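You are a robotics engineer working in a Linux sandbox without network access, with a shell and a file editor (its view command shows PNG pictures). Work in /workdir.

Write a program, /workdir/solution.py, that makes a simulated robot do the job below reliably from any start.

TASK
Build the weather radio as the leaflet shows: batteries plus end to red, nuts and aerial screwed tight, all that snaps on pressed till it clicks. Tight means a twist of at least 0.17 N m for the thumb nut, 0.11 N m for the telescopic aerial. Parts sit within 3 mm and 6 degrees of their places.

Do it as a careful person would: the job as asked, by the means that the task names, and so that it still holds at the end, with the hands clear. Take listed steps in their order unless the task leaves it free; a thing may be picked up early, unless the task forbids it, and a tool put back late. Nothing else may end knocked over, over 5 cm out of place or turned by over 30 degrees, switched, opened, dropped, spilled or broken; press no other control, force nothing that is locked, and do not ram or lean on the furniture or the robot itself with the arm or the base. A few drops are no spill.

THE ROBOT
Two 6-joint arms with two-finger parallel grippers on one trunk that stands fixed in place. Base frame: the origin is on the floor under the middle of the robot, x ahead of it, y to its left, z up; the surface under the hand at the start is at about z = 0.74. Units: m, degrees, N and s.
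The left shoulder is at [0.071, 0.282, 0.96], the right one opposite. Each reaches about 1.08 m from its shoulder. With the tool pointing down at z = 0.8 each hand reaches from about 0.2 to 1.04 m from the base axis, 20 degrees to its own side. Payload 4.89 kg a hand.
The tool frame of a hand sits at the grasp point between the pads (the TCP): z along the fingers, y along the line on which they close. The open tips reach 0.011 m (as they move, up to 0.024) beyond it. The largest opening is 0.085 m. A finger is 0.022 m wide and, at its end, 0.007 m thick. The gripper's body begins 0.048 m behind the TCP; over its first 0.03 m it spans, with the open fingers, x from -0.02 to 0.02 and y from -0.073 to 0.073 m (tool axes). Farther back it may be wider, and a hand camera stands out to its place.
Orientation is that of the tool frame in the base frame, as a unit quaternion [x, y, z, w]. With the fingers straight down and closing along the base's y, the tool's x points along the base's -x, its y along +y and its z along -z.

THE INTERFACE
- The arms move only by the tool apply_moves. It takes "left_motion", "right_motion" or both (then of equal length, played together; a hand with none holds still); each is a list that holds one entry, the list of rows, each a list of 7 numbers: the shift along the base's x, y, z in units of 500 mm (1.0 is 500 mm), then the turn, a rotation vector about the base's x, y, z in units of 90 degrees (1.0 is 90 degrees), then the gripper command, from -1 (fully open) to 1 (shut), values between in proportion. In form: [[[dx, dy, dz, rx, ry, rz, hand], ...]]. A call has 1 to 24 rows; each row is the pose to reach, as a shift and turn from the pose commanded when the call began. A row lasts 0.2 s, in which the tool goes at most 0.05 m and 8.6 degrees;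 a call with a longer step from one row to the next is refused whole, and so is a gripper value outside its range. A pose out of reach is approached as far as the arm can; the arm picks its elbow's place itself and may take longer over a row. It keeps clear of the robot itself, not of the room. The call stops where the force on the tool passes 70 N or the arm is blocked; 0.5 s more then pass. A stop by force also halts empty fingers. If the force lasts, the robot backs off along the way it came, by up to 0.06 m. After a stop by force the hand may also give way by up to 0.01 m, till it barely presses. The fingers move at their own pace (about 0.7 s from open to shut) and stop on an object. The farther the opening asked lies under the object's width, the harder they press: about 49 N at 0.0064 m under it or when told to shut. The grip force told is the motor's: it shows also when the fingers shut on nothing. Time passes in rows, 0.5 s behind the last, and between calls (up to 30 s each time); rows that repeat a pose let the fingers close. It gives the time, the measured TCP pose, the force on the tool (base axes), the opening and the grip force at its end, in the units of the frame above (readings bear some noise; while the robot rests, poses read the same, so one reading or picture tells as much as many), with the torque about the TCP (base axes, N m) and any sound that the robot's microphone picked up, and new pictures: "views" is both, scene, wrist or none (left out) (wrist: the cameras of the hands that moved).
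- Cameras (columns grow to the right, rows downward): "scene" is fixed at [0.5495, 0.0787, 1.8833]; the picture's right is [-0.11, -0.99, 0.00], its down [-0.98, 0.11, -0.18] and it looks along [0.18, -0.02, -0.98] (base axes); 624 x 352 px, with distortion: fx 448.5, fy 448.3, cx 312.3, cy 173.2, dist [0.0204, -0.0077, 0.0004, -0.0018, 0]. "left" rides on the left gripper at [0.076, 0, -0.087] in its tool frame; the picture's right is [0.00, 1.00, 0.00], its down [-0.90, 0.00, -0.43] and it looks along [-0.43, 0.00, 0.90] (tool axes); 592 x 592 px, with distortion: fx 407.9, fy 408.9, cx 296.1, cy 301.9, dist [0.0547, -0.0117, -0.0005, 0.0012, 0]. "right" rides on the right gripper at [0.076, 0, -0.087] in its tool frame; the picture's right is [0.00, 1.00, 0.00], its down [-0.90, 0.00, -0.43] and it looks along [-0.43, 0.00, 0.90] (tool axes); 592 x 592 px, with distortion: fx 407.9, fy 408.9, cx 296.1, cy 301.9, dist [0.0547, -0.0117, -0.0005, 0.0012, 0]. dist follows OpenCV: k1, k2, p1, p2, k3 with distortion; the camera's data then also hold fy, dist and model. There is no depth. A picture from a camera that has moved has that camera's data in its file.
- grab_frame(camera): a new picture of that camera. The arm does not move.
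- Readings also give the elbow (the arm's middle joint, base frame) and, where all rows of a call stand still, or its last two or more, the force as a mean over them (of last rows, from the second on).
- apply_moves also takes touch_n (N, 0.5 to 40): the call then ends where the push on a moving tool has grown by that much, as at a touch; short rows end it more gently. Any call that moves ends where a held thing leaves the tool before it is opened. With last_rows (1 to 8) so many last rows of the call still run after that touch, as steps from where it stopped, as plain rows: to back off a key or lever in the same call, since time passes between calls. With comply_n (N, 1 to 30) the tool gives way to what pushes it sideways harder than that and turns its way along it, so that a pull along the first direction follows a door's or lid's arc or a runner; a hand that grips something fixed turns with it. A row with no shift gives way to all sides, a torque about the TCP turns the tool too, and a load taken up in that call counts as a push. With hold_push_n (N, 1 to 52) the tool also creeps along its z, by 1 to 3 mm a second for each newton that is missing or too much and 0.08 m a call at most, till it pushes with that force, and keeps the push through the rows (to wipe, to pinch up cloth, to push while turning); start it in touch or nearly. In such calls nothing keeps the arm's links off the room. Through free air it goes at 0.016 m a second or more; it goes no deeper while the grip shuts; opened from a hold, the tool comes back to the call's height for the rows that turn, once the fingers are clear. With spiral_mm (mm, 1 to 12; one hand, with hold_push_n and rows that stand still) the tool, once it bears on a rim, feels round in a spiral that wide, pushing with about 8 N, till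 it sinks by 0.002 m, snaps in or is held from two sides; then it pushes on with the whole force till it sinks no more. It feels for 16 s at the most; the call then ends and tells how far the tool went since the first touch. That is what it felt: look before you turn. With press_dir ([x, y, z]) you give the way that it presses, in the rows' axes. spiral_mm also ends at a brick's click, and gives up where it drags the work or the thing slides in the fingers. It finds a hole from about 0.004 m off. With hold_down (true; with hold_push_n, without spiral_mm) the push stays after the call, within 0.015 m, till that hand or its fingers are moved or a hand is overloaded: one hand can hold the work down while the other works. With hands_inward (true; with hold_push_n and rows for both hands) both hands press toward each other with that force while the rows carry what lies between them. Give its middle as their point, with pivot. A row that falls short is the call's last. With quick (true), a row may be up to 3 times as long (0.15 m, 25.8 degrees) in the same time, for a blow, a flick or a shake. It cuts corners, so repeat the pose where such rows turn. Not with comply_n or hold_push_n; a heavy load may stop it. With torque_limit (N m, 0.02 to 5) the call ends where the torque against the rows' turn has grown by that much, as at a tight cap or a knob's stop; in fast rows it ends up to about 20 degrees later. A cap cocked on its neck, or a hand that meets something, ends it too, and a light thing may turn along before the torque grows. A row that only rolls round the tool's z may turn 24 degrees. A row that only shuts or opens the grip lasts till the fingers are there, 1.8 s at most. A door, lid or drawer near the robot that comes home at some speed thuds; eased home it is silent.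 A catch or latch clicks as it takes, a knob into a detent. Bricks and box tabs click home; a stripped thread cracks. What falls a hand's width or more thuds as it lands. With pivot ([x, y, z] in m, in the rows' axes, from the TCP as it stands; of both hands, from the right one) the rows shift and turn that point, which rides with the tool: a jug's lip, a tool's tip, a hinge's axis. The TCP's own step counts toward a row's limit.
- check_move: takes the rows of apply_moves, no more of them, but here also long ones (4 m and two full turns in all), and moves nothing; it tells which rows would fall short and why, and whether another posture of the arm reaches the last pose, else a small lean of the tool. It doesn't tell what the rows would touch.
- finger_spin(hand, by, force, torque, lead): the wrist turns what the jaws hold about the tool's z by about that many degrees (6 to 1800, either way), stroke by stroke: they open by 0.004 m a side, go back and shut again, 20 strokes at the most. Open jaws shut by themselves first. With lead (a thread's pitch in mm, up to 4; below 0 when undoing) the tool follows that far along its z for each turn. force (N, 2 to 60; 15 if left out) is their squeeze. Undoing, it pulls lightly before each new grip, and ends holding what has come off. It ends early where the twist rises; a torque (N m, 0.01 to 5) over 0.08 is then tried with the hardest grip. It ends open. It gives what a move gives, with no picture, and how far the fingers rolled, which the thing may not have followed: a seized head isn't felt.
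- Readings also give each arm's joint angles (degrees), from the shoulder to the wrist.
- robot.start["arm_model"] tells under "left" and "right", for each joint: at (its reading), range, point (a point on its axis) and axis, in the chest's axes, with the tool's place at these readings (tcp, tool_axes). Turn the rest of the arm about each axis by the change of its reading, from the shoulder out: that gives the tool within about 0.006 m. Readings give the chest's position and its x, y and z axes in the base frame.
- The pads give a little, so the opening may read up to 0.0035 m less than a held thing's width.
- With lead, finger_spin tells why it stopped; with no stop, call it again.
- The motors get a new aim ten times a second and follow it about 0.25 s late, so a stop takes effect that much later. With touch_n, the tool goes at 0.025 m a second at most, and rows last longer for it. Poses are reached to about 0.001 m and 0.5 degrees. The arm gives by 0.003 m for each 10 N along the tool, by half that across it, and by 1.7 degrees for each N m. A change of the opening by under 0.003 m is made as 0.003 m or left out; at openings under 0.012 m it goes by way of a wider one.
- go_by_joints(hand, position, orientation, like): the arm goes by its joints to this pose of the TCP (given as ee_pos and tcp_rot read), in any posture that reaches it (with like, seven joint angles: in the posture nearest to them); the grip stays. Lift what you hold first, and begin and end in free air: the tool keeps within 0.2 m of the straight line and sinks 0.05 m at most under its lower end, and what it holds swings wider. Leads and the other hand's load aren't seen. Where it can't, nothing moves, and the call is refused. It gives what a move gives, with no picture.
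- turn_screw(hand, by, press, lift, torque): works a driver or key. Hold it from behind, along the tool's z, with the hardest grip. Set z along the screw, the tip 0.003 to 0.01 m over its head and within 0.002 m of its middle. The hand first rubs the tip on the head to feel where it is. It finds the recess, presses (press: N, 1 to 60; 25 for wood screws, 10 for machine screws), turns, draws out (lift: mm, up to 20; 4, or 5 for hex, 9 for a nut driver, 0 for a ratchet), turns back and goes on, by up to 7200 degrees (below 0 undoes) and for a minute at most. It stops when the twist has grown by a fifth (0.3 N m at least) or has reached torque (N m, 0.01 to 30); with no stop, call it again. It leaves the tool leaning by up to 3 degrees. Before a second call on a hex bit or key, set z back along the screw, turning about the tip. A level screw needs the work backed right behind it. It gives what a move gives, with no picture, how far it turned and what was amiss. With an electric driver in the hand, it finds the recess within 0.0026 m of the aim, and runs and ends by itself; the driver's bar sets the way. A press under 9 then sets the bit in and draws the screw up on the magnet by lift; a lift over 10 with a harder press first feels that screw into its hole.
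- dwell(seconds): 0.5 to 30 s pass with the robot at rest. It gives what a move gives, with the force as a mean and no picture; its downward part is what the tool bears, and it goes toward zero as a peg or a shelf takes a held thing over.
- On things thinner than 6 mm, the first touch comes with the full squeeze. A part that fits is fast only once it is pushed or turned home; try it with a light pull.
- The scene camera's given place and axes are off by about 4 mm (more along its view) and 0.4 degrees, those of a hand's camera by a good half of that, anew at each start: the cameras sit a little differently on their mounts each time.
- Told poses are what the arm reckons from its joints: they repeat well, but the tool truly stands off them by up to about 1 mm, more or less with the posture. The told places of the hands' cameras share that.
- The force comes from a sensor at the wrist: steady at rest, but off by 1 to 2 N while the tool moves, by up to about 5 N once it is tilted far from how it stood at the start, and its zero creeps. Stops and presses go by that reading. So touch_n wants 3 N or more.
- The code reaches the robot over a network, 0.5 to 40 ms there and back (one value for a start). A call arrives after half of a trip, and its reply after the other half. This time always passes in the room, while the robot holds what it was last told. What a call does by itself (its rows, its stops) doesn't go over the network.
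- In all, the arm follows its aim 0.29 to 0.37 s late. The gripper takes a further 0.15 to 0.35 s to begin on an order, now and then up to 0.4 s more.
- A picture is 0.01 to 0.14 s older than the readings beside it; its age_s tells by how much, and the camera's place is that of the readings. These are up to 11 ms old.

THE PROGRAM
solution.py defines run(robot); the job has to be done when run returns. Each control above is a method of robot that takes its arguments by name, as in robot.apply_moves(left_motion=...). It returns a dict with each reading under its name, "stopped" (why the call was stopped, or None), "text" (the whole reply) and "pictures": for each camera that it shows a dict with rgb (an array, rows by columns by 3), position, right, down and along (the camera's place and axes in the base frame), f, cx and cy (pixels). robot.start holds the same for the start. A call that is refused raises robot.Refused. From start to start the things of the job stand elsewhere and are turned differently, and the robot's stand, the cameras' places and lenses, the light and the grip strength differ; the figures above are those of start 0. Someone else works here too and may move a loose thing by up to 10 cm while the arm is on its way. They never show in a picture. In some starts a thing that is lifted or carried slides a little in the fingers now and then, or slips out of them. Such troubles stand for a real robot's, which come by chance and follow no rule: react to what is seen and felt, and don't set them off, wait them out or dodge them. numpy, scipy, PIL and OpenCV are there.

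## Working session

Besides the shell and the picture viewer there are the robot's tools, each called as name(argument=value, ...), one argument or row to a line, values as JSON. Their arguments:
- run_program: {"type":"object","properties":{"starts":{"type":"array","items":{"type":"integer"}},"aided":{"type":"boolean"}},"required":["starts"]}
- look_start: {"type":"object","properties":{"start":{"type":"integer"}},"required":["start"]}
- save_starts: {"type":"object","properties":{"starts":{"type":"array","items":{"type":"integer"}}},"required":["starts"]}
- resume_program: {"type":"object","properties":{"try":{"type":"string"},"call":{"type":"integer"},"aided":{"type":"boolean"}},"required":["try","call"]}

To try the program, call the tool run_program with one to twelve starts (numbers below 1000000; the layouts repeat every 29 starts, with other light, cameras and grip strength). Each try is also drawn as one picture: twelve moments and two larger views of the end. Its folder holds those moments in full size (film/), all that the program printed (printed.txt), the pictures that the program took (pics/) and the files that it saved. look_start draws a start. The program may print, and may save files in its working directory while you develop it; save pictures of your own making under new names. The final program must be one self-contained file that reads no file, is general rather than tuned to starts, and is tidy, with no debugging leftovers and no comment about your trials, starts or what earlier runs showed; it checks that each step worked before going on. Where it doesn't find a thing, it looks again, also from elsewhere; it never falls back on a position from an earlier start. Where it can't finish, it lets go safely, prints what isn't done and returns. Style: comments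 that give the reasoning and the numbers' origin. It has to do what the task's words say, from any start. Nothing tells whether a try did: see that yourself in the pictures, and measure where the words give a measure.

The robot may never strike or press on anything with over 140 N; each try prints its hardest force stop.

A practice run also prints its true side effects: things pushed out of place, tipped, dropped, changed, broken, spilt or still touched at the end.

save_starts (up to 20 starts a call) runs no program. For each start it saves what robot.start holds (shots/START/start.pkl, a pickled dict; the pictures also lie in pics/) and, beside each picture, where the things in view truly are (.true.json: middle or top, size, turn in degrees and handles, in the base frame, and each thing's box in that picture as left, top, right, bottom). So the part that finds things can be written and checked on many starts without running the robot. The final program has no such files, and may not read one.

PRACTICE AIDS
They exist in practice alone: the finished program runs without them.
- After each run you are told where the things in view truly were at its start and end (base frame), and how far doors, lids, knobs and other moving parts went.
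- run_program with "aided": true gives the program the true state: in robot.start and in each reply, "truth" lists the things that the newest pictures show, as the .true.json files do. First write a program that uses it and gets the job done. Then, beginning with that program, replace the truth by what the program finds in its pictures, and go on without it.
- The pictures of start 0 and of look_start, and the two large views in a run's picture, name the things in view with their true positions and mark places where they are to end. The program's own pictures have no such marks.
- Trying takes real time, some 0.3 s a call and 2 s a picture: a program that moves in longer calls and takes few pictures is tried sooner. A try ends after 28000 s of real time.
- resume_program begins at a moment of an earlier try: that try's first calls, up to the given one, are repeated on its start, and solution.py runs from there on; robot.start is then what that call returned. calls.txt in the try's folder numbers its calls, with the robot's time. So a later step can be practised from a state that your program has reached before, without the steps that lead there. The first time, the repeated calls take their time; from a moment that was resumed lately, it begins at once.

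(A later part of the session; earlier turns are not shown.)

```bash
cd /workdir; cat src/g_find.py src/h_bench.py src/i_plan.py
```

```text
# ---------------------------------------------------------------------------------------------
# Finding things
# ---------------------------------------------------------------------------------------------

class Grid:
    """Square cells on a level plane; a row holds one y."""

    def __init__(self, low, high, cell):
        self.origin, self.cell = np.array(low[:2], float), cell
        self.size = tuple(int(n) + 1 for n in (np.array(high[:2]) - self.origin) / cell)

    def points(self, z):
        rows, columns = np.indices(self.size[::-1])
        return np.dstack([self.origin[0] + self.cell * columns, self.origin[1] + self.cell * rows, 0 * rows + z])

    def index(self, points):
        at = np.clip(np.round((points[..., :2] - self.origin) / self.cell).astype(int), 0, np.subtract(self.size, 1))
        return at[..., 1], at[..., 0]


def stencils(shape, rest, cell):
    """A resting shape seen from straight above: (colour, height, mask) for each colour that shows low down,
    and the mask of a band around it."""
    gap = 0.003 + 0.08 * shape.radius                     # large things have wide shadows
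    half = int((shape.radius + gap + 0.008) / cell)
    grid = Grid([-half * cell] * 2, [(half + 0.5) * cell] * 2, cell)
    eye = 30 * Z
    depth, solid = shape.cast(carry(inverse(rest), eye), unit(grid.points(0).reshape(-1, 3) - eye) @ rest[:3, :3])
    tint = np.where(depth < np.inf, shape.tint[solid], -1).reshape(grid.size)
    height = carry(rest, shape.centre)[solid, 2].reshape(grid.size)
    masks = [(t, np.median(height[tint == t]), tint == t) for t in np.unique(tint) if t > TINT['top']]
    outside = cv2.distanceTransform(np.uint8(tint < 0), cv2.DIST_L2, 3) * cell
    return ([m for m in masks if m[2].sum() > 0.035 * (tint >= 0).sum() and m[1] < 0.06],
            (outside > gap) & (outside < gap + 0.007))


def guesses(views, explained, kind, rest, low, high, level, allowed):
    """Allowed poses between two corners where a resting thing would account for the colours that are not yet
    explained, with nothing strange around it: (merit, pose) each."""
    grid = Grid(low, high, max(0.002, kind.shape.radius / 30))
    masks, band = stencils(kind.shape, rest, grid.cell)
    layers = []
    for tint, z, mask in masks:
        seen = sum(view.flattened(1, grid, level + z) for view in views)
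        like = sum(view.flattened(view.likeness(tint) * (1 - 0.8 * known), grid, level + z)
                   for view, known in zip(views, explained))
        layers.append(((like + 0.03) / (seen + 0.2), np.float32(mask) / mask.sum(), 1 / len(masks)))
    # The thing's own flanks hide part of the band, so each cell of it counts as the best view shows it.
    z = level + min(0.02, carry(rest, kind.shape.middle)[2])
    clear = np.max([view.flattened(known, grid, z) for view, known in zip(views, explained)], 0)
    clear[sum(view.flattened(1, grid, z) for view in views) < 0.5] = 0.6
    layers.append((clear, np.float32(band) / band.sum(), 0.5))
    found, points, middle = [], grid.points(level), (len(band) - 1) / 2
    headings = kind.headings(rest, np.clip(0.5 / kind.shape.radius, 5, 15))
    for half in np.array_split(headings, 1 + (headings[-1] > 180)):         # ends can look much alike
        merits = np.ones((len(half), *clear.shape), np.float32)
        for merit, heading in zip(merits, half):
            M = cv2.getRotationMatrix2D((middle, middle), -float(heading), 1)
            for like, mask, power in layers:
                merit *= np.maximum(cv2.filter2D(like, -1, cv2.warpAffine(mask, M, mask.shape)), 1e-4) ** power
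        best = merits.max(0) * allowed(points)
        for _ in range(7):
            row, column = map(int, np.unravel_index(best.argmax(), best.shape))
            heading = half[merits[:, row, column].argmax()]
            found.append((best[row, column] ** (2 / 3), pose(points[row, column]) @ spin(Z, heading) @ rest))
            cv2.circle(best, (column, row), int(max(0.015, 0.4 * kind.shape.radius) / grid.cell), 0, -1)
    return found


FLAT = np.array([0.01, 0.01, 1e-4, 1e-4, 1e-4, 0.2])          # leeway of a thing that rests on something level
ASKEW = np.array([0.008, 0.008, 0.006, 0.2, 0.2, 0.2])        # and of one that may lie on an edge or a rib


def best_fit(fits):
    """Of some (pose, share of the edges found), the best."""
    return max(fits, key=lambda found: np.nan_to_num(found[1]))


def settle(views, bench, kind, T):
    """Fits a thing that isn't on the bench yet as it rests on what is under it, or askew if that is uneven.
    More freedom always fits a little better, and must make up for that."""
    shape, reaches = kind.shape, (int(7 + 90 * kind.shape.radius), 8, 5, 3)
    T = raised(T, bench.support(shape, T) - carry(T, shape.corners)[..., 2].min())
    near = neighbours(bench.bodies(), shape, T)
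    fits = [fit(views, shape, T, FLAT, near, reaches, 200)]
    if bench.uneven(Thing(kind, fits[0][0])):
        T, share = fit(views, shape, raised(T, 0.003), ASKEW, near, reaches, 200)
        fits.append((T, 0.92 * share))
    return best_fit(fits)


def fit_tipped(views, bench, thing):
    """Fits a thing that may lean on a rim or a rib, from starts tipped to all sides, and again from the best of them."""
    near, tip = neighbours(bench.bodies(thing), thing.shape, thing.T), min(0.3, 0.01 / thing.shape.radius)
    T, share = fit(views, thing.shape, thing.T, ASKEW, near, most=200)
    for _ in range(2):
        starts = [twisted(T, np.r_[0, 0, 0, carry(spin(Z, heading), tip * X)], carry(T, thing.shape.middle))
                  for heading in range(0, 360, 60)]
        T, share = best_fit([(T, share)] + [fit(views, thing.shape, start, ASKEW, near, most=200) for start in starts])
    return T, share


def find(views, bench, kind, low, high, rests, levels, fallen=False):
    """The likeliest thing of a kind besides those known, and its merit (0 to 1). What has fallen may lie anywhere."""
    allowed = bench.allowed(*bench.things * fallen)
    explained = [view.explained(bench.bodies()) for view in views]
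    found = [guess for rest in rests for level in levels
             for guess in guesses(views, explained, kind, rest, low, high, level, allowed)
             if abs(bench.support(kind.shape, guess[1]) - level) < 0.018]
    best = (0.0, None)
    for merit, T in sorted(found, key=lambda guess: -guess[0])[:14 * len(rests)]:
        if merit > best[0]:
            T, share = settle(views, bench, kind, T)
            if merit * share > best[0] and not bench.taken(carry(T, kind.shape.middle)):
                best = (merit * share, Thing(kind, T))
    return best


def neighbours(bodies, shape, T, within=0.04):
    """The bodies close enough to a shape to hide part of it or to show behind it."""
    middle = carry(T, shape.middle)[None]
    return [(other, at) for other, at in bodies if other.distance(carry(inverse(at), middle))[0] < shape.radius + within]


def top_bounds(views):
    """The corners of the part of the work top that holds the kit: its front and left edge as seen, and behind and
    to the right as far as the views go. The floor can look like the top, but the top's edge lies between them."""
    grid = Grid((0.4, -0.7), (1.2, 0.75), 0.004)
    labels = ndimage.label(np.any([ndimage.binary_erosion(view.flattened(view.plain, grid, TABLE) > 0.9) for view in views], 0))[0]
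    top = labels == 1 + np.bincount(labels.ravel())[1:].argmax()
    front = np.percentile(top.argmax(1)[top.sum(1) > 20], 15) - 2
    left = len(top) + 1 - np.percentile(top[::-1].argmax(0)[top.sum(0) > 20], 15)
    return grid.origin + (front * grid.cell, 0), np.array([1.2, grid.origin[1] + left * grid.cell])


# ---------------------------------------------------------------------------------------------
# The work top: what is where, and how much room there is
# ---------------------------------------------------------------------------------------------

AMPLE = 0.03                                  # room beyond this isn't worked out
SURE = 0.25                                   # things score 0.3 to 0.85, look-alikes mostly under 0.2


class Bench:
    def __init__(self):
        self.things = []
        self.jinxed = []                      # holds that have led to trouble
        self.grid = Grid((0.4, -0.8), (1.35, 0.7), 0.007)
        self.low = self.high = self.on_top = None
        self.carved = False
        self.foreign = np.zeros(self.grid.size[::-1], bool)
        self.heights = self.grid.cell * np.arange(56)
        # Till the top has been seen, all of it counts as high as the tallest thing of the kit, the aerial on its stand.
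        self.clutter = np.maximum(self.heights - 0.145, 0)[:, None, None] + self.foreign

    def measure(self, views):
        self.low, self.high = top_bounds(views)
        points = self.grid.points(TABLE)[..., :2]
        self.on_top = ((points > self.low + 0.012) & (points < (9, self.high[1] - 0.012))).all(2)

    def one(self, name):
        return next((thing for thing in self.things if thing.kind.name == name), None)

    def bodies(self, *but):
        return [(thing.shape, thing.T) for thing in self.things if thing not in but]

    def radio(self):
        """The chassis and all that is in it."""
        return [thing for thing in self.things if thing.seat is not None]

    def movable(self):
        return [thing for thing in self.things if thing.kind.grips and thing.seat is None]

    def place_radio(self, T):
        for thing in self.radio():
            thing.T = raised(T @ thing.seat, thing.proud)

    def allowed(self, *but):
        """Tells for points whether a thing can lie there on the top: not in a foreign patch, nor under a large part."""
        large = [(t.shape, t.T) for t in self.things if t.kind.name in ('chassis', 'panel', 'lid') and t not in but]
        free = ~self.foreign & ~self.footprint(large)
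        return lambda points: free[self.grid.index(points)]

    def carve(self, views):
        """Marks all else that stands on the top: whatever rises from cells that show neither the bare top nor
        a known thing, as high as no view passes over it, tapering by a cell in twelve. Patches wider than any part, such as the leaflet
        with its drawings of the parts, are foreign and never searched."""
        known = [view.bare | (cv2.dilate(np.uint8(view.painted(self.bodies()) != TINT['top']),
                                         np.ones((25, 25), np.uint8))[::2, ::2] > 0) for view in views]
        layers = [self.on_top]
        for layer, z in enumerate(self.heights):
            solid = ndimage.binary_erosion(layers[-1]) if layer % 12 == 11 else layers[-1].copy()
            solid &= sum(view.flattened(k, self.grid, TABLE + z) for view, k in zip(views, known)) < 0.5
            solid &= z < 0.28                                                 # the leaflet's board is the highest thing
            layers.append(ndimage.binary_opening(solid, np.ones((3, 3))))     # rims of shadows are thinner
        self.carved = True
        self.foreign = ndimage.binary_dilation(ndimage.binary_opening(layers[1], np.ones((11, 11))), np.ones((7, 7)))
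        # The leaflet stands behind the kit and leans back by 30 degrees, but no view passes over it.
        leaflet = self.foreign & layers[1] & (np.abs(self.grid.points(0)[..., 1]) < 0.45)
        before = leaflet & (self.grid.cell * (leaflet.cumsum(1) - 1) <= 0.5 * self.heights[:, None, None])
        self.clutter = ndimage.distance_transform_edt(~np.array(layers[1:]) | before) * self.grid.cell

    def strays(self):
        """The places of small patches of clutter amid the kit, which may be parts that weren't recognised."""
        labels, count = ndimage.label((self.clutter[0] == 0) & ~self.foreign)
        places = [self.grid.points(TABLE)[labels == 1 + i].mean(0) for i in range(count)]
        return [at for at in places if at[0] < 1.1 and abs(at[1]) < 0.5]

    def add(self, thing):
        """Takes in a thing that may have counted as clutter so far."""
        self.things.append(thing)
        if self.carved:
            own = ndimage.binary_dilation(self.footprint([(thing.shape, thing.T)]), iterations=3) & ~self.foreign
            if (self.clutter[0][own] == 0).any():
                self.clutter = ndimage.distance_transform_edt((self.clutter > 0) | own) * self.grid.cell

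    def taken(self, point):
        return any(shape.distance(carry(inverse(T), point[None]))[0] < 0 for shape, T in self.bodies())

    def levels(self, points, *but):
        """How high it is under points, as seen from far above."""
        eye = points.mean(0) + 30 * Z
        return np.maximum(eye[2] - cast(self.bodies(*but), eye, unit(points - eye))[0], TABLE)

    def support(self, shape, T):
        """How high a thing would rest: a small one on what is under its middle, a wide one on the highest near that."""
        spread = 1 - 0.06 / shape.radius
        near = shape.middle + spread * (shape.wire - shape.middle) if spread > 0 else shape.middle[None]
        return self.levels(carry(T, near)).max()

    def uneven(self, thing):
        return np.ptp(self.levels(carry(thing.T, thing.shape.wire), thing)) > 0.002

    def room(self, spheres, *but):
        """How far each sphere (x, y, z, radius) is from everything on the top."""
        centres, radius = spheres[..., :3].reshape(-1, 3), spheres[..., 3].ravel()
        layer = np.clip(np.round((centres[:, 2] - TABLE) / self.grid.cell).astype(int), 0, len(self.clutter) - 1)
        room = np.minimum(self.clutter[(layer, *self.grid.index(centres))] - radius, AMPLE)
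        for shape, T in self.bodies(*but):
            near = np.flatnonzero(np.linalg.norm(centres - carry(T, shape.middle), axis=1) - radius < shape.radius + AMPLE)
            if len(near):
                room[near] = np.minimum(room[near], shape.distance(carry(inverse(T), centres[near])) - radius[near])
        return room.reshape(spheres.shape[:-1])

    def footprint(self, bodies):
        cells = np.zeros(self.foreign.shape, np.uint8)
        for shape, T in bodies:
            rows, columns = self.grid.index(carry(T, shape.corners).reshape(-1, 3))
            cv2.fillConvexPoly(cells, cv2.convexHull(np.int32(np.c_[columns, rows])), 1)
        return cells > 0

    def floor_room(self, bodies):
        """For each cell, how far it is from the bodies, the clutter and the top's edges."""
        return np.minimum(ndimage.distance_transform_edt(self.on_top & ~self.footprint(bodies)) * self.grid.cell,
                          self.clutter[0])

    def spots(self, thing, towards, keep_free=()):
        """Free poses in which a thing can be put down, in every rest and heading, on the way to a point."""
        room = np.float32(self.floor_room(self.bodies(thing) + list(keep_free)))
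        points, found = self.grid.points(TABLE), []
        detour = sum(np.linalg.norm(points - end, axis=2) for end in (thing.middle, towards))
        detour += 3 * np.maximum(points[..., 0] - 0.78, 0)                   # leaning grips need reach to spare
        n = int(thing.shape.radius / self.grid.cell) + 1
        row, column = np.array(room.shape) // 2
        for rest in thing.kind.rests:
            for heading in thing.kind.headings(rest, 30):
                turned = spin(Z, heading) @ rest
                cells = self.footprint([(thing.shape, pose(points[row, column]) @ turned)])
                around = cv2.erode(room, np.uint8(cells[row - n:row + n + 1, column - n:column + n + 1]))
                merit = np.where(around > 0.016, np.minimum(around, 0.05) - 0.06 * detour, -9.0)
                for _ in range(4):
                    best = np.unravel_index(merit.argmax(), merit.shape)
                    if merit[best] > -9:
                        found.append(pose(points[best]) @ turned)
                    merit[np.linalg.norm(points - points[best], axis=2) < 0.12] = -9
        return found


# ---------------------------------------------------------------------------------------------
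# Planning grips and ways
# ---------------------------------------------------------------------------------------------

GAPS = (0.022, 0.014, 0.008)                  # how much wider than a thing the fingers open, if there is room
LIFT, STEEPEST = 0.03, 70                     # a part is first lifted straight up so far; a hand leans so far at most
HANDLING = 1.5                                # the cost of one more pick, in the units of strain()

Hold = collections.namedtuple('Hold', 'cost arm grip tool opening')


def strain(arm, tools, lift, steepest):
    """How awkward tool poses are (inf: the hand can't come to them, or can't lift from them). Fingers straight down
    cost nothing, a lean of 40 degrees costs 1, and so do pads that stand 12 degrees out of level."""
    joints, spare = arm.solve(tools)
    for other in (raised(tools, lift), backed(tools, LOOK)):
        spare = np.minimum(spare, arm.solve(other)[1])
    lean, tilt = np.degrees(np.arccos(np.clip(-tools[..., 2, 2], -1, 1))), np.degrees(np.arcsin(tools[..., 2, 1].clip(-1, 1)))
    cost = (lean / 40) ** 2 + (tilt / 12) ** 2 + (joints[..., 5] / 5) ** 4 + 0.3 * np.exp(-np.abs(spare) / 0.008)
    cost += 5 * np.minimum(tools[..., 1, 3] * arm.out, 0) ** 2               # the other arm's side is its own
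    return np.where((spare > 0.003) & (lean < steepest) & (np.abs(tilt) < 20), cost, np.inf)


def tightness(bench, arm, thing, T, tool, width, gaps=GAPS):
    """How tight it is for a hand that comes along its fingers and shuts them on a thing at a pose, as a cost
    (inf: there is no room), and how far the fingers are best opened."""
    best = (np.inf, None)
    shut = arm.spheres(tool, width)
    if (shut[:, 2] - shut[:, 3]).min() > TABLE + 0.5 * MM and bench.room(shut, thing).min() > 0.5 * MM:
        for gap in gaps:
            opening, cost = min(width + gap, FULL_OPENING), 10 * (gaps[0] - gap)
            if cost < best[0]:
                coming = np.repeat(arm.spheres(tool, opening)[None], 5, 0)
                coming[..., :3] -= np.outer(np.linspace(0, 1, 5) ** 1.5 * LOOK, tool[:3, 2])[:, None]
                room = bench.room(coming, thing).min()
                own = (thing.shape.distance(carry(inverse(T), coming[0, :, :3])) - coming[0, :, 3]).min()
                if min(room, own) > 0.5 * MM:
                    best = min(best, (cost + 0.6 * max(0, 1 - room / 0.008), opening))
    return best


def best_hold(bench, arm, thing, T, grip, lift=LIFT, steepest=STEEPEST, symmetries=None, gaps=GAPS):
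    """The best of the alike ways for an arm to have a grip on a thing at a pose; it costs inf if there is none."""
    tools = T @ (thing.kind.symmetries if symmetries is None else symmetries) @ grip.tool
    costs = strain(arm, tools, lift, steepest) + grip.cost
    for hold in bench.jinxed:                 # what has failed once is likely to fail again
        costs += (hold.arm is arm) * (np.abs((tools - hold.tool) * (1, 1, 1, 30)).max((1, 2)) < 0.2)
    best = Hold(np.inf, arm, grip, None, None)
    for i in np.argsort(costs):
        if costs[i] < best.cost:
            cost, opening = tightness(bench, arm, thing, T, tools[i], grip.width, gaps)
            if costs[i] + cost < best.cost:
                best = Hold(costs[i] + cost, arm, grip, tools[i], opening)
    return best


def plan(bench, arms, thing, goals, spots=(), lift=LIFT, steepest=STEEPEST):
    """The cheapest way to bring a thing to one of the goals, if need be by way of spots where it changes hands
    or grips: a list of (hold to take it, pose to bring it to, hold there), or None. It is a shortest path
    between poses and grips; only the links on the best path so far are checked for room."""
    poses = [thing.T, *goals, *spots]
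    limits = np.array([(LIFT, STEEPEST)] + [(lift, steepest)] * len(goals) + [(LIFT, STEEPEST)] * len(spots))
    ways = list(itertools.product(arms, thing.kind.grips))
    alike = np.array(poses)[:, None] @ thing.kind.symmetries
    costs = np.array([strain(arm, alike @ grip.tool, LIFT, limits[:, 1:]).min(1) + grip.cost for arm, grip in ways]).T
    holds, n = {}, len(poses)
    while goals:
        graph = np.full((n + len(ways),) * 2, np.inf)
        graph[:n, n:] = costs + HANDLING / 2
        total, before = csgraph.dijkstra(csgraph.csgraph_from_dense(graph, null_value=np.inf), directed=False,
                                         indices=0, return_predecessors=True)
        path = [1 + int(total[1:1 + len(goals)].argmin())]
        if total[path[0]] == np.inf:
            return None
        while path[0]:
            path.insert(0, before[path[0]])
        links = [(min(pair), max(pair) - n) for pair in zip(path, path[1:])]
        unchecked = [link for link in links if link not in holds]
        if not unchecked:
            return [(holds[take], poses[put[0]], holds[put]) for take, put in zip(links[::2], links[1::2])]
        for p, w in unchecked:
            holds[p, w] = best_hold(bench, ways[w][0], thing, poses[p], ways[w][1], *limits[p])
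            costs[p, w] = holds[p, w].cost
    return None


def plan_seating(bench, arms, thing, step):
    """Looks for spots only if no single grip does it at a low cost."""
    seat = raised(bench.one('chassis').T @ step.seat, step.above)
    legs = plan(bench, arms, thing, [seat], (), HOVER, step.steepest)
    if legs and legs[0][0].cost + legs[0][2].cost < HANDLING:
        return legs
    return plan(bench, arms, thing, [seat], bench.spots(thing, seat[:3, 3]), HOVER, step.steepest)


def route(bench, arm, goal):
    """Ways that lead the hand and its load to a pose, each to be ended before the next: the lowest arch
    that keeps 15 mm from everything (4 at a pinch), or near its ends as much as these allow. None if there is none."""
    def spheres(T):
        load = carry(T @ arm.in_hand, arm.load.shape.block) if arm.load else np.zeros((0, 3))
        return np.r_[arm.spheres(T, max(arm.opening, arm.asked)), np.c_[load, np.zeros(len(load))]]

    def over(T, level):
        """The pose lifted till its lowest point is on a level, and drawn in as far as the arm's reach asks."""
        lowest = (spheres(T)[:, 2] - spheres(T)[:, 3]).min()
        T, inward = raised(T, max(0, level - lowest)), pose(0.005 * unit((arm.base - T[:3, 3]) * (1, 1, 0)))
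        for _ in range(40):
            if arm.reaches(T):
                break
            T = inward @ T
        return T

    # A thing may have been moved since it was last seen, so longer ways keep above all loose parts.
    far = np.linalg.norm(goal[:2, 3] - arm.T[:2, 3]) > 0.05
    levels = TABLE + np.array([0, 0.06, 0.08, 0.1, 0.13, 0.16, 0.2, 0.25, 0.3])[int(far):]
    for margin, level in itertools.product((0.015, 0.004), levels):
        stops = [arm.T, over(arm.T, level), over(goal, level), goal]
        if not all(arm.reaches(T, 0) for T in stops[1:]):
            continue
        ways = [arm.sweep(A, B) for A, B in zip(stops, stops[1:]) if not np.allclose(A, B, atol=1e-5)]
        rows = np.array([spheres(T) for T in [arm.T] + sum(ways, [])])
        rows = np.concatenate([np.linspace(a, b, 4, endpoint=False) for a, b in zip(rows, rows[1:])] + [rows[-1:]])
        room = np.minimum(bench.room(rows, arm.load), rows[..., 2] - rows[..., 3] - TABLE)
        needed = np.min([room[end] + 0.15 * np.linalg.norm((rows - rows[end])[..., :2], axis=2) for end in (0, -1)], 0)
        if (room >= np.minimum(margin, np.minimum(0.6 * needed, needed) - MM)).all():
            return ways
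    return None


def within_reach(arms, chassis, steps, spare):
    """Whether the seats of steps can be worked on from straight above, for each of some poses of the chassis."""
    tcp = np.array([step.seat[:3, 3] + (step.kind.grips[0].tool[2, 3] * step.seat[2, 2] + step.above + LOOK) * Z for step in steps])
    tools = np.tile(FINGERS_DOWN, (len(chassis), len(tcp), 1, 1))
    tools[..., :3, 3] = np.array([carry(T, tcp) for T in chassis])
    return np.any([arm.reaches(tools, spare) for arm in arms], 0).all(1)


def plan_chassis(bench, arms, steps):
    """The nearest place within reach to slide the chassis to: its poses on the way, and the parts in that way."""
    chassis = bench.one('chassis')
    twists = np.array([(-x, y, 0, 0, 0, np.radians(turn)) for x in np.arange(0, 0.25, 0.01)
                       for y in np.arange(-0.2, 0.21, 0.02) for turn in (0, -12, 12, -24, 24, -45, 45)])
    effort = np.linalg.norm(twists * (1, 1, 0, 0, 0, 0.2), axis=1)
    places = [twisted(chassis.T, twist, chassis.middle) for twist in twists]
    good = within_reach(arms, places, steps, 0.007)
    effort += 0.06 * ~within_reach(arms, places, steps, 0.013)               # pushes can shift it by some millimetres
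    loose = [thing for thing in bench.movable() if thing.kind.name != 'aerial']
    free = bench.on_top & (bench.clutter[0] > 0.012) & ~ndimage.binary_dilation(
        bench.footprint(bench.bodies(*bench.radio(), *loose)), iterations=2)
    # The fingers need 2 cm between a part and the chassis' wall.
    margins = [ndimage.distance_transform_edt(~bench.footprint([(t.shape, t.T)])) * bench.grid.cell < 0.02 for t in loose]
    under = bench.footprint([(chassis.shape, chassis.T)])
    best = (np.inf, None, None)
    for i in np.argsort(effort):
        if good[i] and effort[i] < best[0]:
            way = [twisted(chassis.T, twists[i] * s, chassis.middle) for s in np.linspace(0, 1, 5)]
            swept = bench.footprint([(chassis.shape, T) for T in way]) & ~under
            blocking = [thing for thing, margin in zip(loose, margins) if (margin & swept).any()]
            cost = effort[i] + sum(0.05 + 25 * thing.shape.radius ** 2 for thing in blocking)
            if cost < best[0] and free[swept].all():
                best = (cost, way, blocking)
    return best[1:]
```

```bash
cd /workdir; cat src/j_eyes.py
```

```text
# ---------------------------------------------------------------------------------------------
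# Getting about and looking
# ---------------------------------------------------------------------------------------------

EYE = np.array([0.076, 0, -0.087])            # the hand camera's place in the tool frame
GAZE = spin(Y, -13.5)[:3, 2]                  # and the middle of what it sees beside the fingers
PRESENT = 0.35                                # close up, a thing in its place shows more of its edges than this
DRIFT = [0.003, 0.003, 1e-4, 1e-4, 1e-4, 0.02]            # leeway of the radio from one step to the next
GRIPPED = [0.0015, 0.001, 3e-4, 1e-3, 1e-3, 1e-3]         # and, along the tool's axes, of a load that has not been lifted
SLIDES = [(7, 0, 0), (-7, 0, 0), (0, 7, 0), (0, 0, 15), (0, 0, -15)]      # where else to seek a load: mm, mm, degrees

# Points on the top for each arm to look at; together the views cover all that the arms can reach.
SURVEY = {'left': [(0.7, 0.36), (0.98, 0.36), (0.98, 0.1), (0.7, 0.1)],
          'right': [(0.7, -0.4), (0.9, -0.64), (0.98, -0.4), (0.98, -0.14), (0.7, -0.14)]}


def gap(A, B, shape):
    """How far a shape's corners lie apart at two poses, at most."""
    return np.linalg.norm(carry(A, shape.corners) - carry(B, shape.corners), axis=2).max()


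class Looker:
    """Keeps the bench up to date with what the hand cameras see."""

    def __init__(self, robot):
        self.bench, self.sounds = Bench(), []
        self.arms = [Arm(robot, side, self.sounds) for side in ('left', 'right')]
        self.searches = 0
        self.radio_in_doubt = False

    @property
    def chassis(self):
        return self.bench.one('chassis')

    def go(self, arm, goal):
        ways = route(self.bench, arm, goal)
        if ways is None:
            raise Mishap(f'the {arm.side} hand has no free way')
        if not all(arm.follow(way) for way in ways) or np.linalg.norm((arm.T - goal)[:3, 3]) > 0.01:
            raise Mishap(f'the {arm.side} hand was held up on its way')

    def park(self, arm):
        if np.linalg.norm((arm.T - arm.home)[:3, 3]) > 0.01:
            self.go(arm, arm.home)

    def travel(self, arm, goal):
        """Only one arm is over the top at a time, so they can't meet or hide things from each other."""
        self.park(self.arms[arm is self.arms[0]])
        self.go(arm, goal)

    def look(self, arm):
        arm.follow([arm.T], views='wrist')                # the still row lets the arm come to rest
        return View(arm.pictures[arm.side], arm, self.bench)

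    def viewpoint(self, arm, target, distance, lean, roll):
        """A free pose to see a point from, as near to the wish as the arm's reach allows; None if there is none."""
        heading = np.degrees(np.arctan2(*(target - arm.base)[1::-1]))
        for farther, steeper in itertools.product((0, 0.05, 0.1, 0.15), range(lean, 50, 5)):
            turn = tool_turn(heading, steeper, roll * arm.out)
            T = pose(target - carry(turn, EYE + (distance + farther) * GAZE)) @ turn
            if arm.reaches(T) and self.bench.room(arm.spheres(T, FULL_OPENING)).min() > 0.015:
                return T
        return None

    def look_at(self, arm, target, distance, lean=0, roll=0):
        """A list of the view of a point, empty if the arm can't get one."""
        arm.asked = FULL_OPENING
        T = self.viewpoint(arm, target, distance, lean, roll)
        if T is None or route(self.bench, arm, T) is None:
            return []
        self.travel(arm, T)
        return [self.look(arm)]

    def look_around(self, at, distance=0.29, rolls=(-80, 80)):
        """Views of a place from several sides, which tell heights. The sides differ from search to search, as a gleam
        can spoil a view."""
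        arm, swing = self.arms[int(at[1] < 0)], (0, 40, -40)[self.searches % 3]
        at = np.r_[at[:2], np.clip(at[2], TABLE + 0.01, TABLE + 0.05)]
        return [view for roll in rolls for view in self.look_at(arm, at, distance, 0, roll + swing)]

    def look_closely(self, thing):
        return self.look_around(thing.middle, 0.2, (110, 0, -110))

    def survey(self):
        """Rolled by 150 degrees, the camera stands out beyond the hand, and its arm casts no shadow on what it sees."""
        views = []
        for arm in self.arms:
            own = [view for at in SURVEY[arm.side] for view in self.look_at(arm, np.r_[at, TABLE], 0.38, 15, 150)]
            arm.top_colour = np.median([view.patches[0][1] for view in own], 0)
            views += own
        return views

    def discover(self, kind, views, low, high, rests, fallen=False, least=SURE):
        """Takes in the likeliest thing of a kind between two corners, if it is likely enough."""
        bench, heights = self.bench, (0, 0.023, 0.046) if fallen else (0,)    # the chassis' floor and the panel too
        if kind.name == 'aerial' and bench.one('stand') and not fallen:
            heights = (0.008,)
        merit, thing = find(views, bench, kind, low, high, rests, TABLE + np.array(heights), fallen)
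        if merit < (0.6 * SURE if kind.name == 'chassis' else least):         # its fine detail is blurred from afar
            return None
        thing.fallen, thing.faint = fallen, merit < 1.5 * SURE
        bench.add(thing)
        return thing

    def take_stock(self):
        """Finds the kit, and from three more views of the chassis each, how the cameras sit on the hands."""
        bench = self.bench
        bench.things.clear()
        views = self.survey()
        bench.measure(views)
        for kind in KINDS.values():
            low, high = bench.low - 0.01, bench.high + 0.01
            if kind.name == 'loudspeaker':                # the drawings on the leaflet could pass for small parts
                bench.carve(views)
            if kind.name == 'aerial' and bench.one('stand'):
                low, high = bench.one('stand').middle - 0.1, bench.one('stand').middle + 0.1
            for _ in range(kind.count):
                thing = self.discover(kind, views, low, high, kind.rests[:1])
                if thing and thing.faint and kind.grips:
                    self.examine(thing, [])
            if kind.name == 'chassis':
                chassis = self.chassis or self.search(kind)
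                closer = [view for arm in self.arms[::-1] for wish in ((0.27, 15, 90), (0.27, 0, 0), (0.22, 15, -90))
                          for view in self.look_at(arm, chassis.middle, *wish)]
                chassis.T, chassis.seat = calibrate(views + closer, self.arms, chassis.shape, chassis.T), np.eye(4)
        bench.carve(views + closer)

    def search(self, kind, last=None, fallen=False):
        """Looks for a thing of a kind where it was last, then at whatever wasn't recognised, then everywhere."""
        self.searches += 1
        everywhere = [np.r_[x, y, TABLE] for y in np.arange(self.bench.high[1] - 0.1, -0.6, -0.2) for x in (0.7, 0.92)]
        if last is not None:
            everywhere.sort(key=lambda at: np.linalg.norm(at - last))
        for at in [last] * (last is not None) + self.bench.strays() + everywhere:
            views = self.look_around(at)
            if fallen:                                    # it may have struck others
                self.recheck(views)
            least = SURE / 2 if at is last else SURE      # near its last place, a faint likeness is worth a closer look
            thing = views and self.discover(kind, views, at - 0.16, at + 0.16, kind.rests, fallen, least)
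            if thing and self.examine(thing, views):
                return thing
        raise Mishap(f'no {kind.name} was found')

    def examine(self, thing, views):
        """Tells from close by which way up a thing lies that has just been found; False if it is something else.
        Where two rests look alike, the usual one is the likelier."""
        bench, kind = self.bench, thing.kind
        if kind.name == 'chassis':
            return True
        views = views + self.look_closely(thing)
        bench.things.remove(thing)
        starts = [(thing.T, 0.93)] + [(pose(thing.middle) @ spin(Z, heading) @ rest, 1 if rest is kind.rests[0] else 0.93)
                                      for rest in kind.rests for heading in kind.headings(rest, 30)]
        thing.T, share = best_fit((T, odds * share) for start, odds in starts for T, share in [settle(views, bench, kind, start)])
        if bench.uneven(thing):
            T, tipped = fit_tipped(views, bench, thing)
            thing.T, share = best_fit([(thing.T, share), (T, 0.85 * tipped)])
        if share >= PRESENT:
            bench.things.append(thing)
        return share >= PRESENT

    def recheck(self, views):
        """Fits the loose parts that the views show, and notes those that are gone."""
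        for thing in self.bench.movable():
            if all(view.shows(view.project(thing.middle)) for view in views):
                thing.lost = self.refit(thing, views) < PRESENT

    def seek_lost(self):
        """Lost things are sought at once, as they may lie in the way. A search can show that others are gone too."""
        for _ in range(5):
            for thing in [thing for thing in self.bench.things if thing.lost][:1]:
                self.bench.things.remove(thing)
                try:
                    self.search(thing.kind, thing.middle, thing.fallen)
                except Mishap:
                    self.bench.things.append(thing)
                    raise

    def loose(self, kind):
        return [thing for thing in self.bench.things if thing.kind is kind and thing.seat is None] or [self.search(kind)]

    def refit(self, thing, views, leeway=FLAT):
        """Fits a thing to views, and returns the share of its edges that they show. If that is small, the fit starts
        anew from all round. A loose battery is tried both ways."""
        others = neighbours(self.bench.bodies(thing), thing.shape, thing.T)
        starts = [thing.T] + [thing.T @ FLIPPED] * (thing.kind.name == 'battery' and thing.seat is None)
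        T, share = best_fit(fit(views, thing.shape, T, leeway, others) for T in starts)
        if share < 1.3 * PRESENT:
            starts = [spin(Z, heading) @ mm(6, 0, 0) @ spin(Z, -heading) @ thing.T for heading in range(0, 360, 60)]
            T, share = best_fit([(T, 1.1 * share)] + [fit(views, thing.shape, T, leeway, others) for T in starts])
        if share >= PRESENT:                              # a round part's turn about its axis doesn't show, and stays
            thing.T = T @ spin(Z, -turn_between(thing.T, T) @ T[:3, 2] * (len(thing.kind.symmetries) >= ROUND))
        return share

    def confirm(self, thing, views):
        """Makes sure from close views that a thing lies as planned, and that the last of them still shows it."""
        before, others = thing.T, neighbours(self.bench.bodies(thing), thing.shape, thing.T)
        share = self.refit(thing, views, ASKEW / 3 if thing.seat is None and self.bench.uneven(thing) else FLAT)
        gone = share < PRESENT or fit(views[-1:], thing.shape, thing.T, FLAT / 10, others, [3])[1] < 0.55 * share
        if gone or gap(before, thing.T, thing.shape) > 0.008:
            thing.lost = thing.seat is None and (gone or share < 1.6 * PRESENT)       # part of it may fit by chance
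            raise Mishap(f'the {thing.kind.name} is not where it was')

    def follow_radio(self, views):
        """Pushes shift the radio by a millimetre or two, so it is fitted anew in each view of it."""
        if self.refit(self.chassis, views, DRIFT) < 0.5 * PRESENT:
            self.radio_in_doubt = True
            raise Mishap('the radio is not where it was')
        self.bench.place_radio(self.chassis.T)

    def relocate_radio(self):
        """Makes sure of the radio's place with empty hands, and seeks it if it has been moved."""
        bench, chassis = self.bench, self.chassis
        if self.refit(chassis, self.look_around(chassis.middle), DRIFT) < PRESENT:
            radio = bench.radio()
            bench.things = [thing for thing in bench.things if thing not in radio]
            try:
                found = self.search(chassis.kind, chassis.middle)
                bench.things.remove(found)
                chassis.T = found.T
            finally:
                bench.things = radio + bench.things
        bench.place_radio(chassis.T)
        self.radio_in_doubt = False

    def sight_load(self, arm, view, in_hand, leeway, reaches):
        """Fits the load in the tool frame."""
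        others = [(finger_shape(arm.opening), arm.T)] + neighbours(self.bench.bodies(arm.load), arm.load.shape, arm.load.T, 0.1)
        T, share = fit([view], arm.load.shape, arm.T @ in_hand, leeway, others, reaches, axes=arm.T[:3, :3])
        return inverse(arm.T) @ T, share

    def note_load(self, arm, view):
        """Notes how a load looks before it is lifted. The jaws have centred it, so if it seems to lie to one side,
        the camera's mount is off by that much, up to 1 mm; half of that is mended each time."""
        seen, share = self.sight_load(arm, view, arm.in_hand, GRIPPED, (6, 4, 3))
        aside = carry(seen - arm.in_hand, arm.load.shape.middle)[1]
        mend = -0.5 * np.clip(aside, -MM, MM) * (share > PRESENT)
        arm.mount_error = arm.mount_error @ pose(mend * X)                    # the picture's right is the tool's y
        arm.first_sight = arm.in_hand, pose(mend * Y) @ seen, share

    def follow_load(self, arm, view):
        """Compares the load's pose in the fingers with that seen before the lift; what the fit errs by drops out.
        It can slide and swing between the pads, but not move across them, and the swing of a small part hardly shows.
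        One view tells distance badly, so a slide counts only if it shows across the picture."""
        nominal, first, first_share = arm.first_sight
        search = [0.002, 0.001, 0.004, 0.02, min(0.15, 2.5 * arm.load.shape.radius), 0.02], (12, 8, 5, 3, 3)
        seen, share = self.sight_load(arm, view, first, *search)
        if share < 0.7 * first_share:
            slides = [mm(x, 0, z) @ spin(Y, swing) @ first for x, z, swing in SLIDES]
            seen, share = best_fit([(seen, 1.15 * share)] + [self.sight_load(arm, view, T, *search) for T in slides])
        edges = Outline(view, arm.load.shape, arm.T @ first).points
        shift = view.project(carry(arm.T @ seen, edges)) - view.project(carry(arm.T @ first, edges))
        slid = share > 0.25 and np.linalg.norm(shift, axis=1).sum() > 2.5 * len(edges)
        arm.in_hand = seen @ inverse(first) @ nominal if slid else nominal
        arm.load.T = arm.T @ arm.in_hand
```

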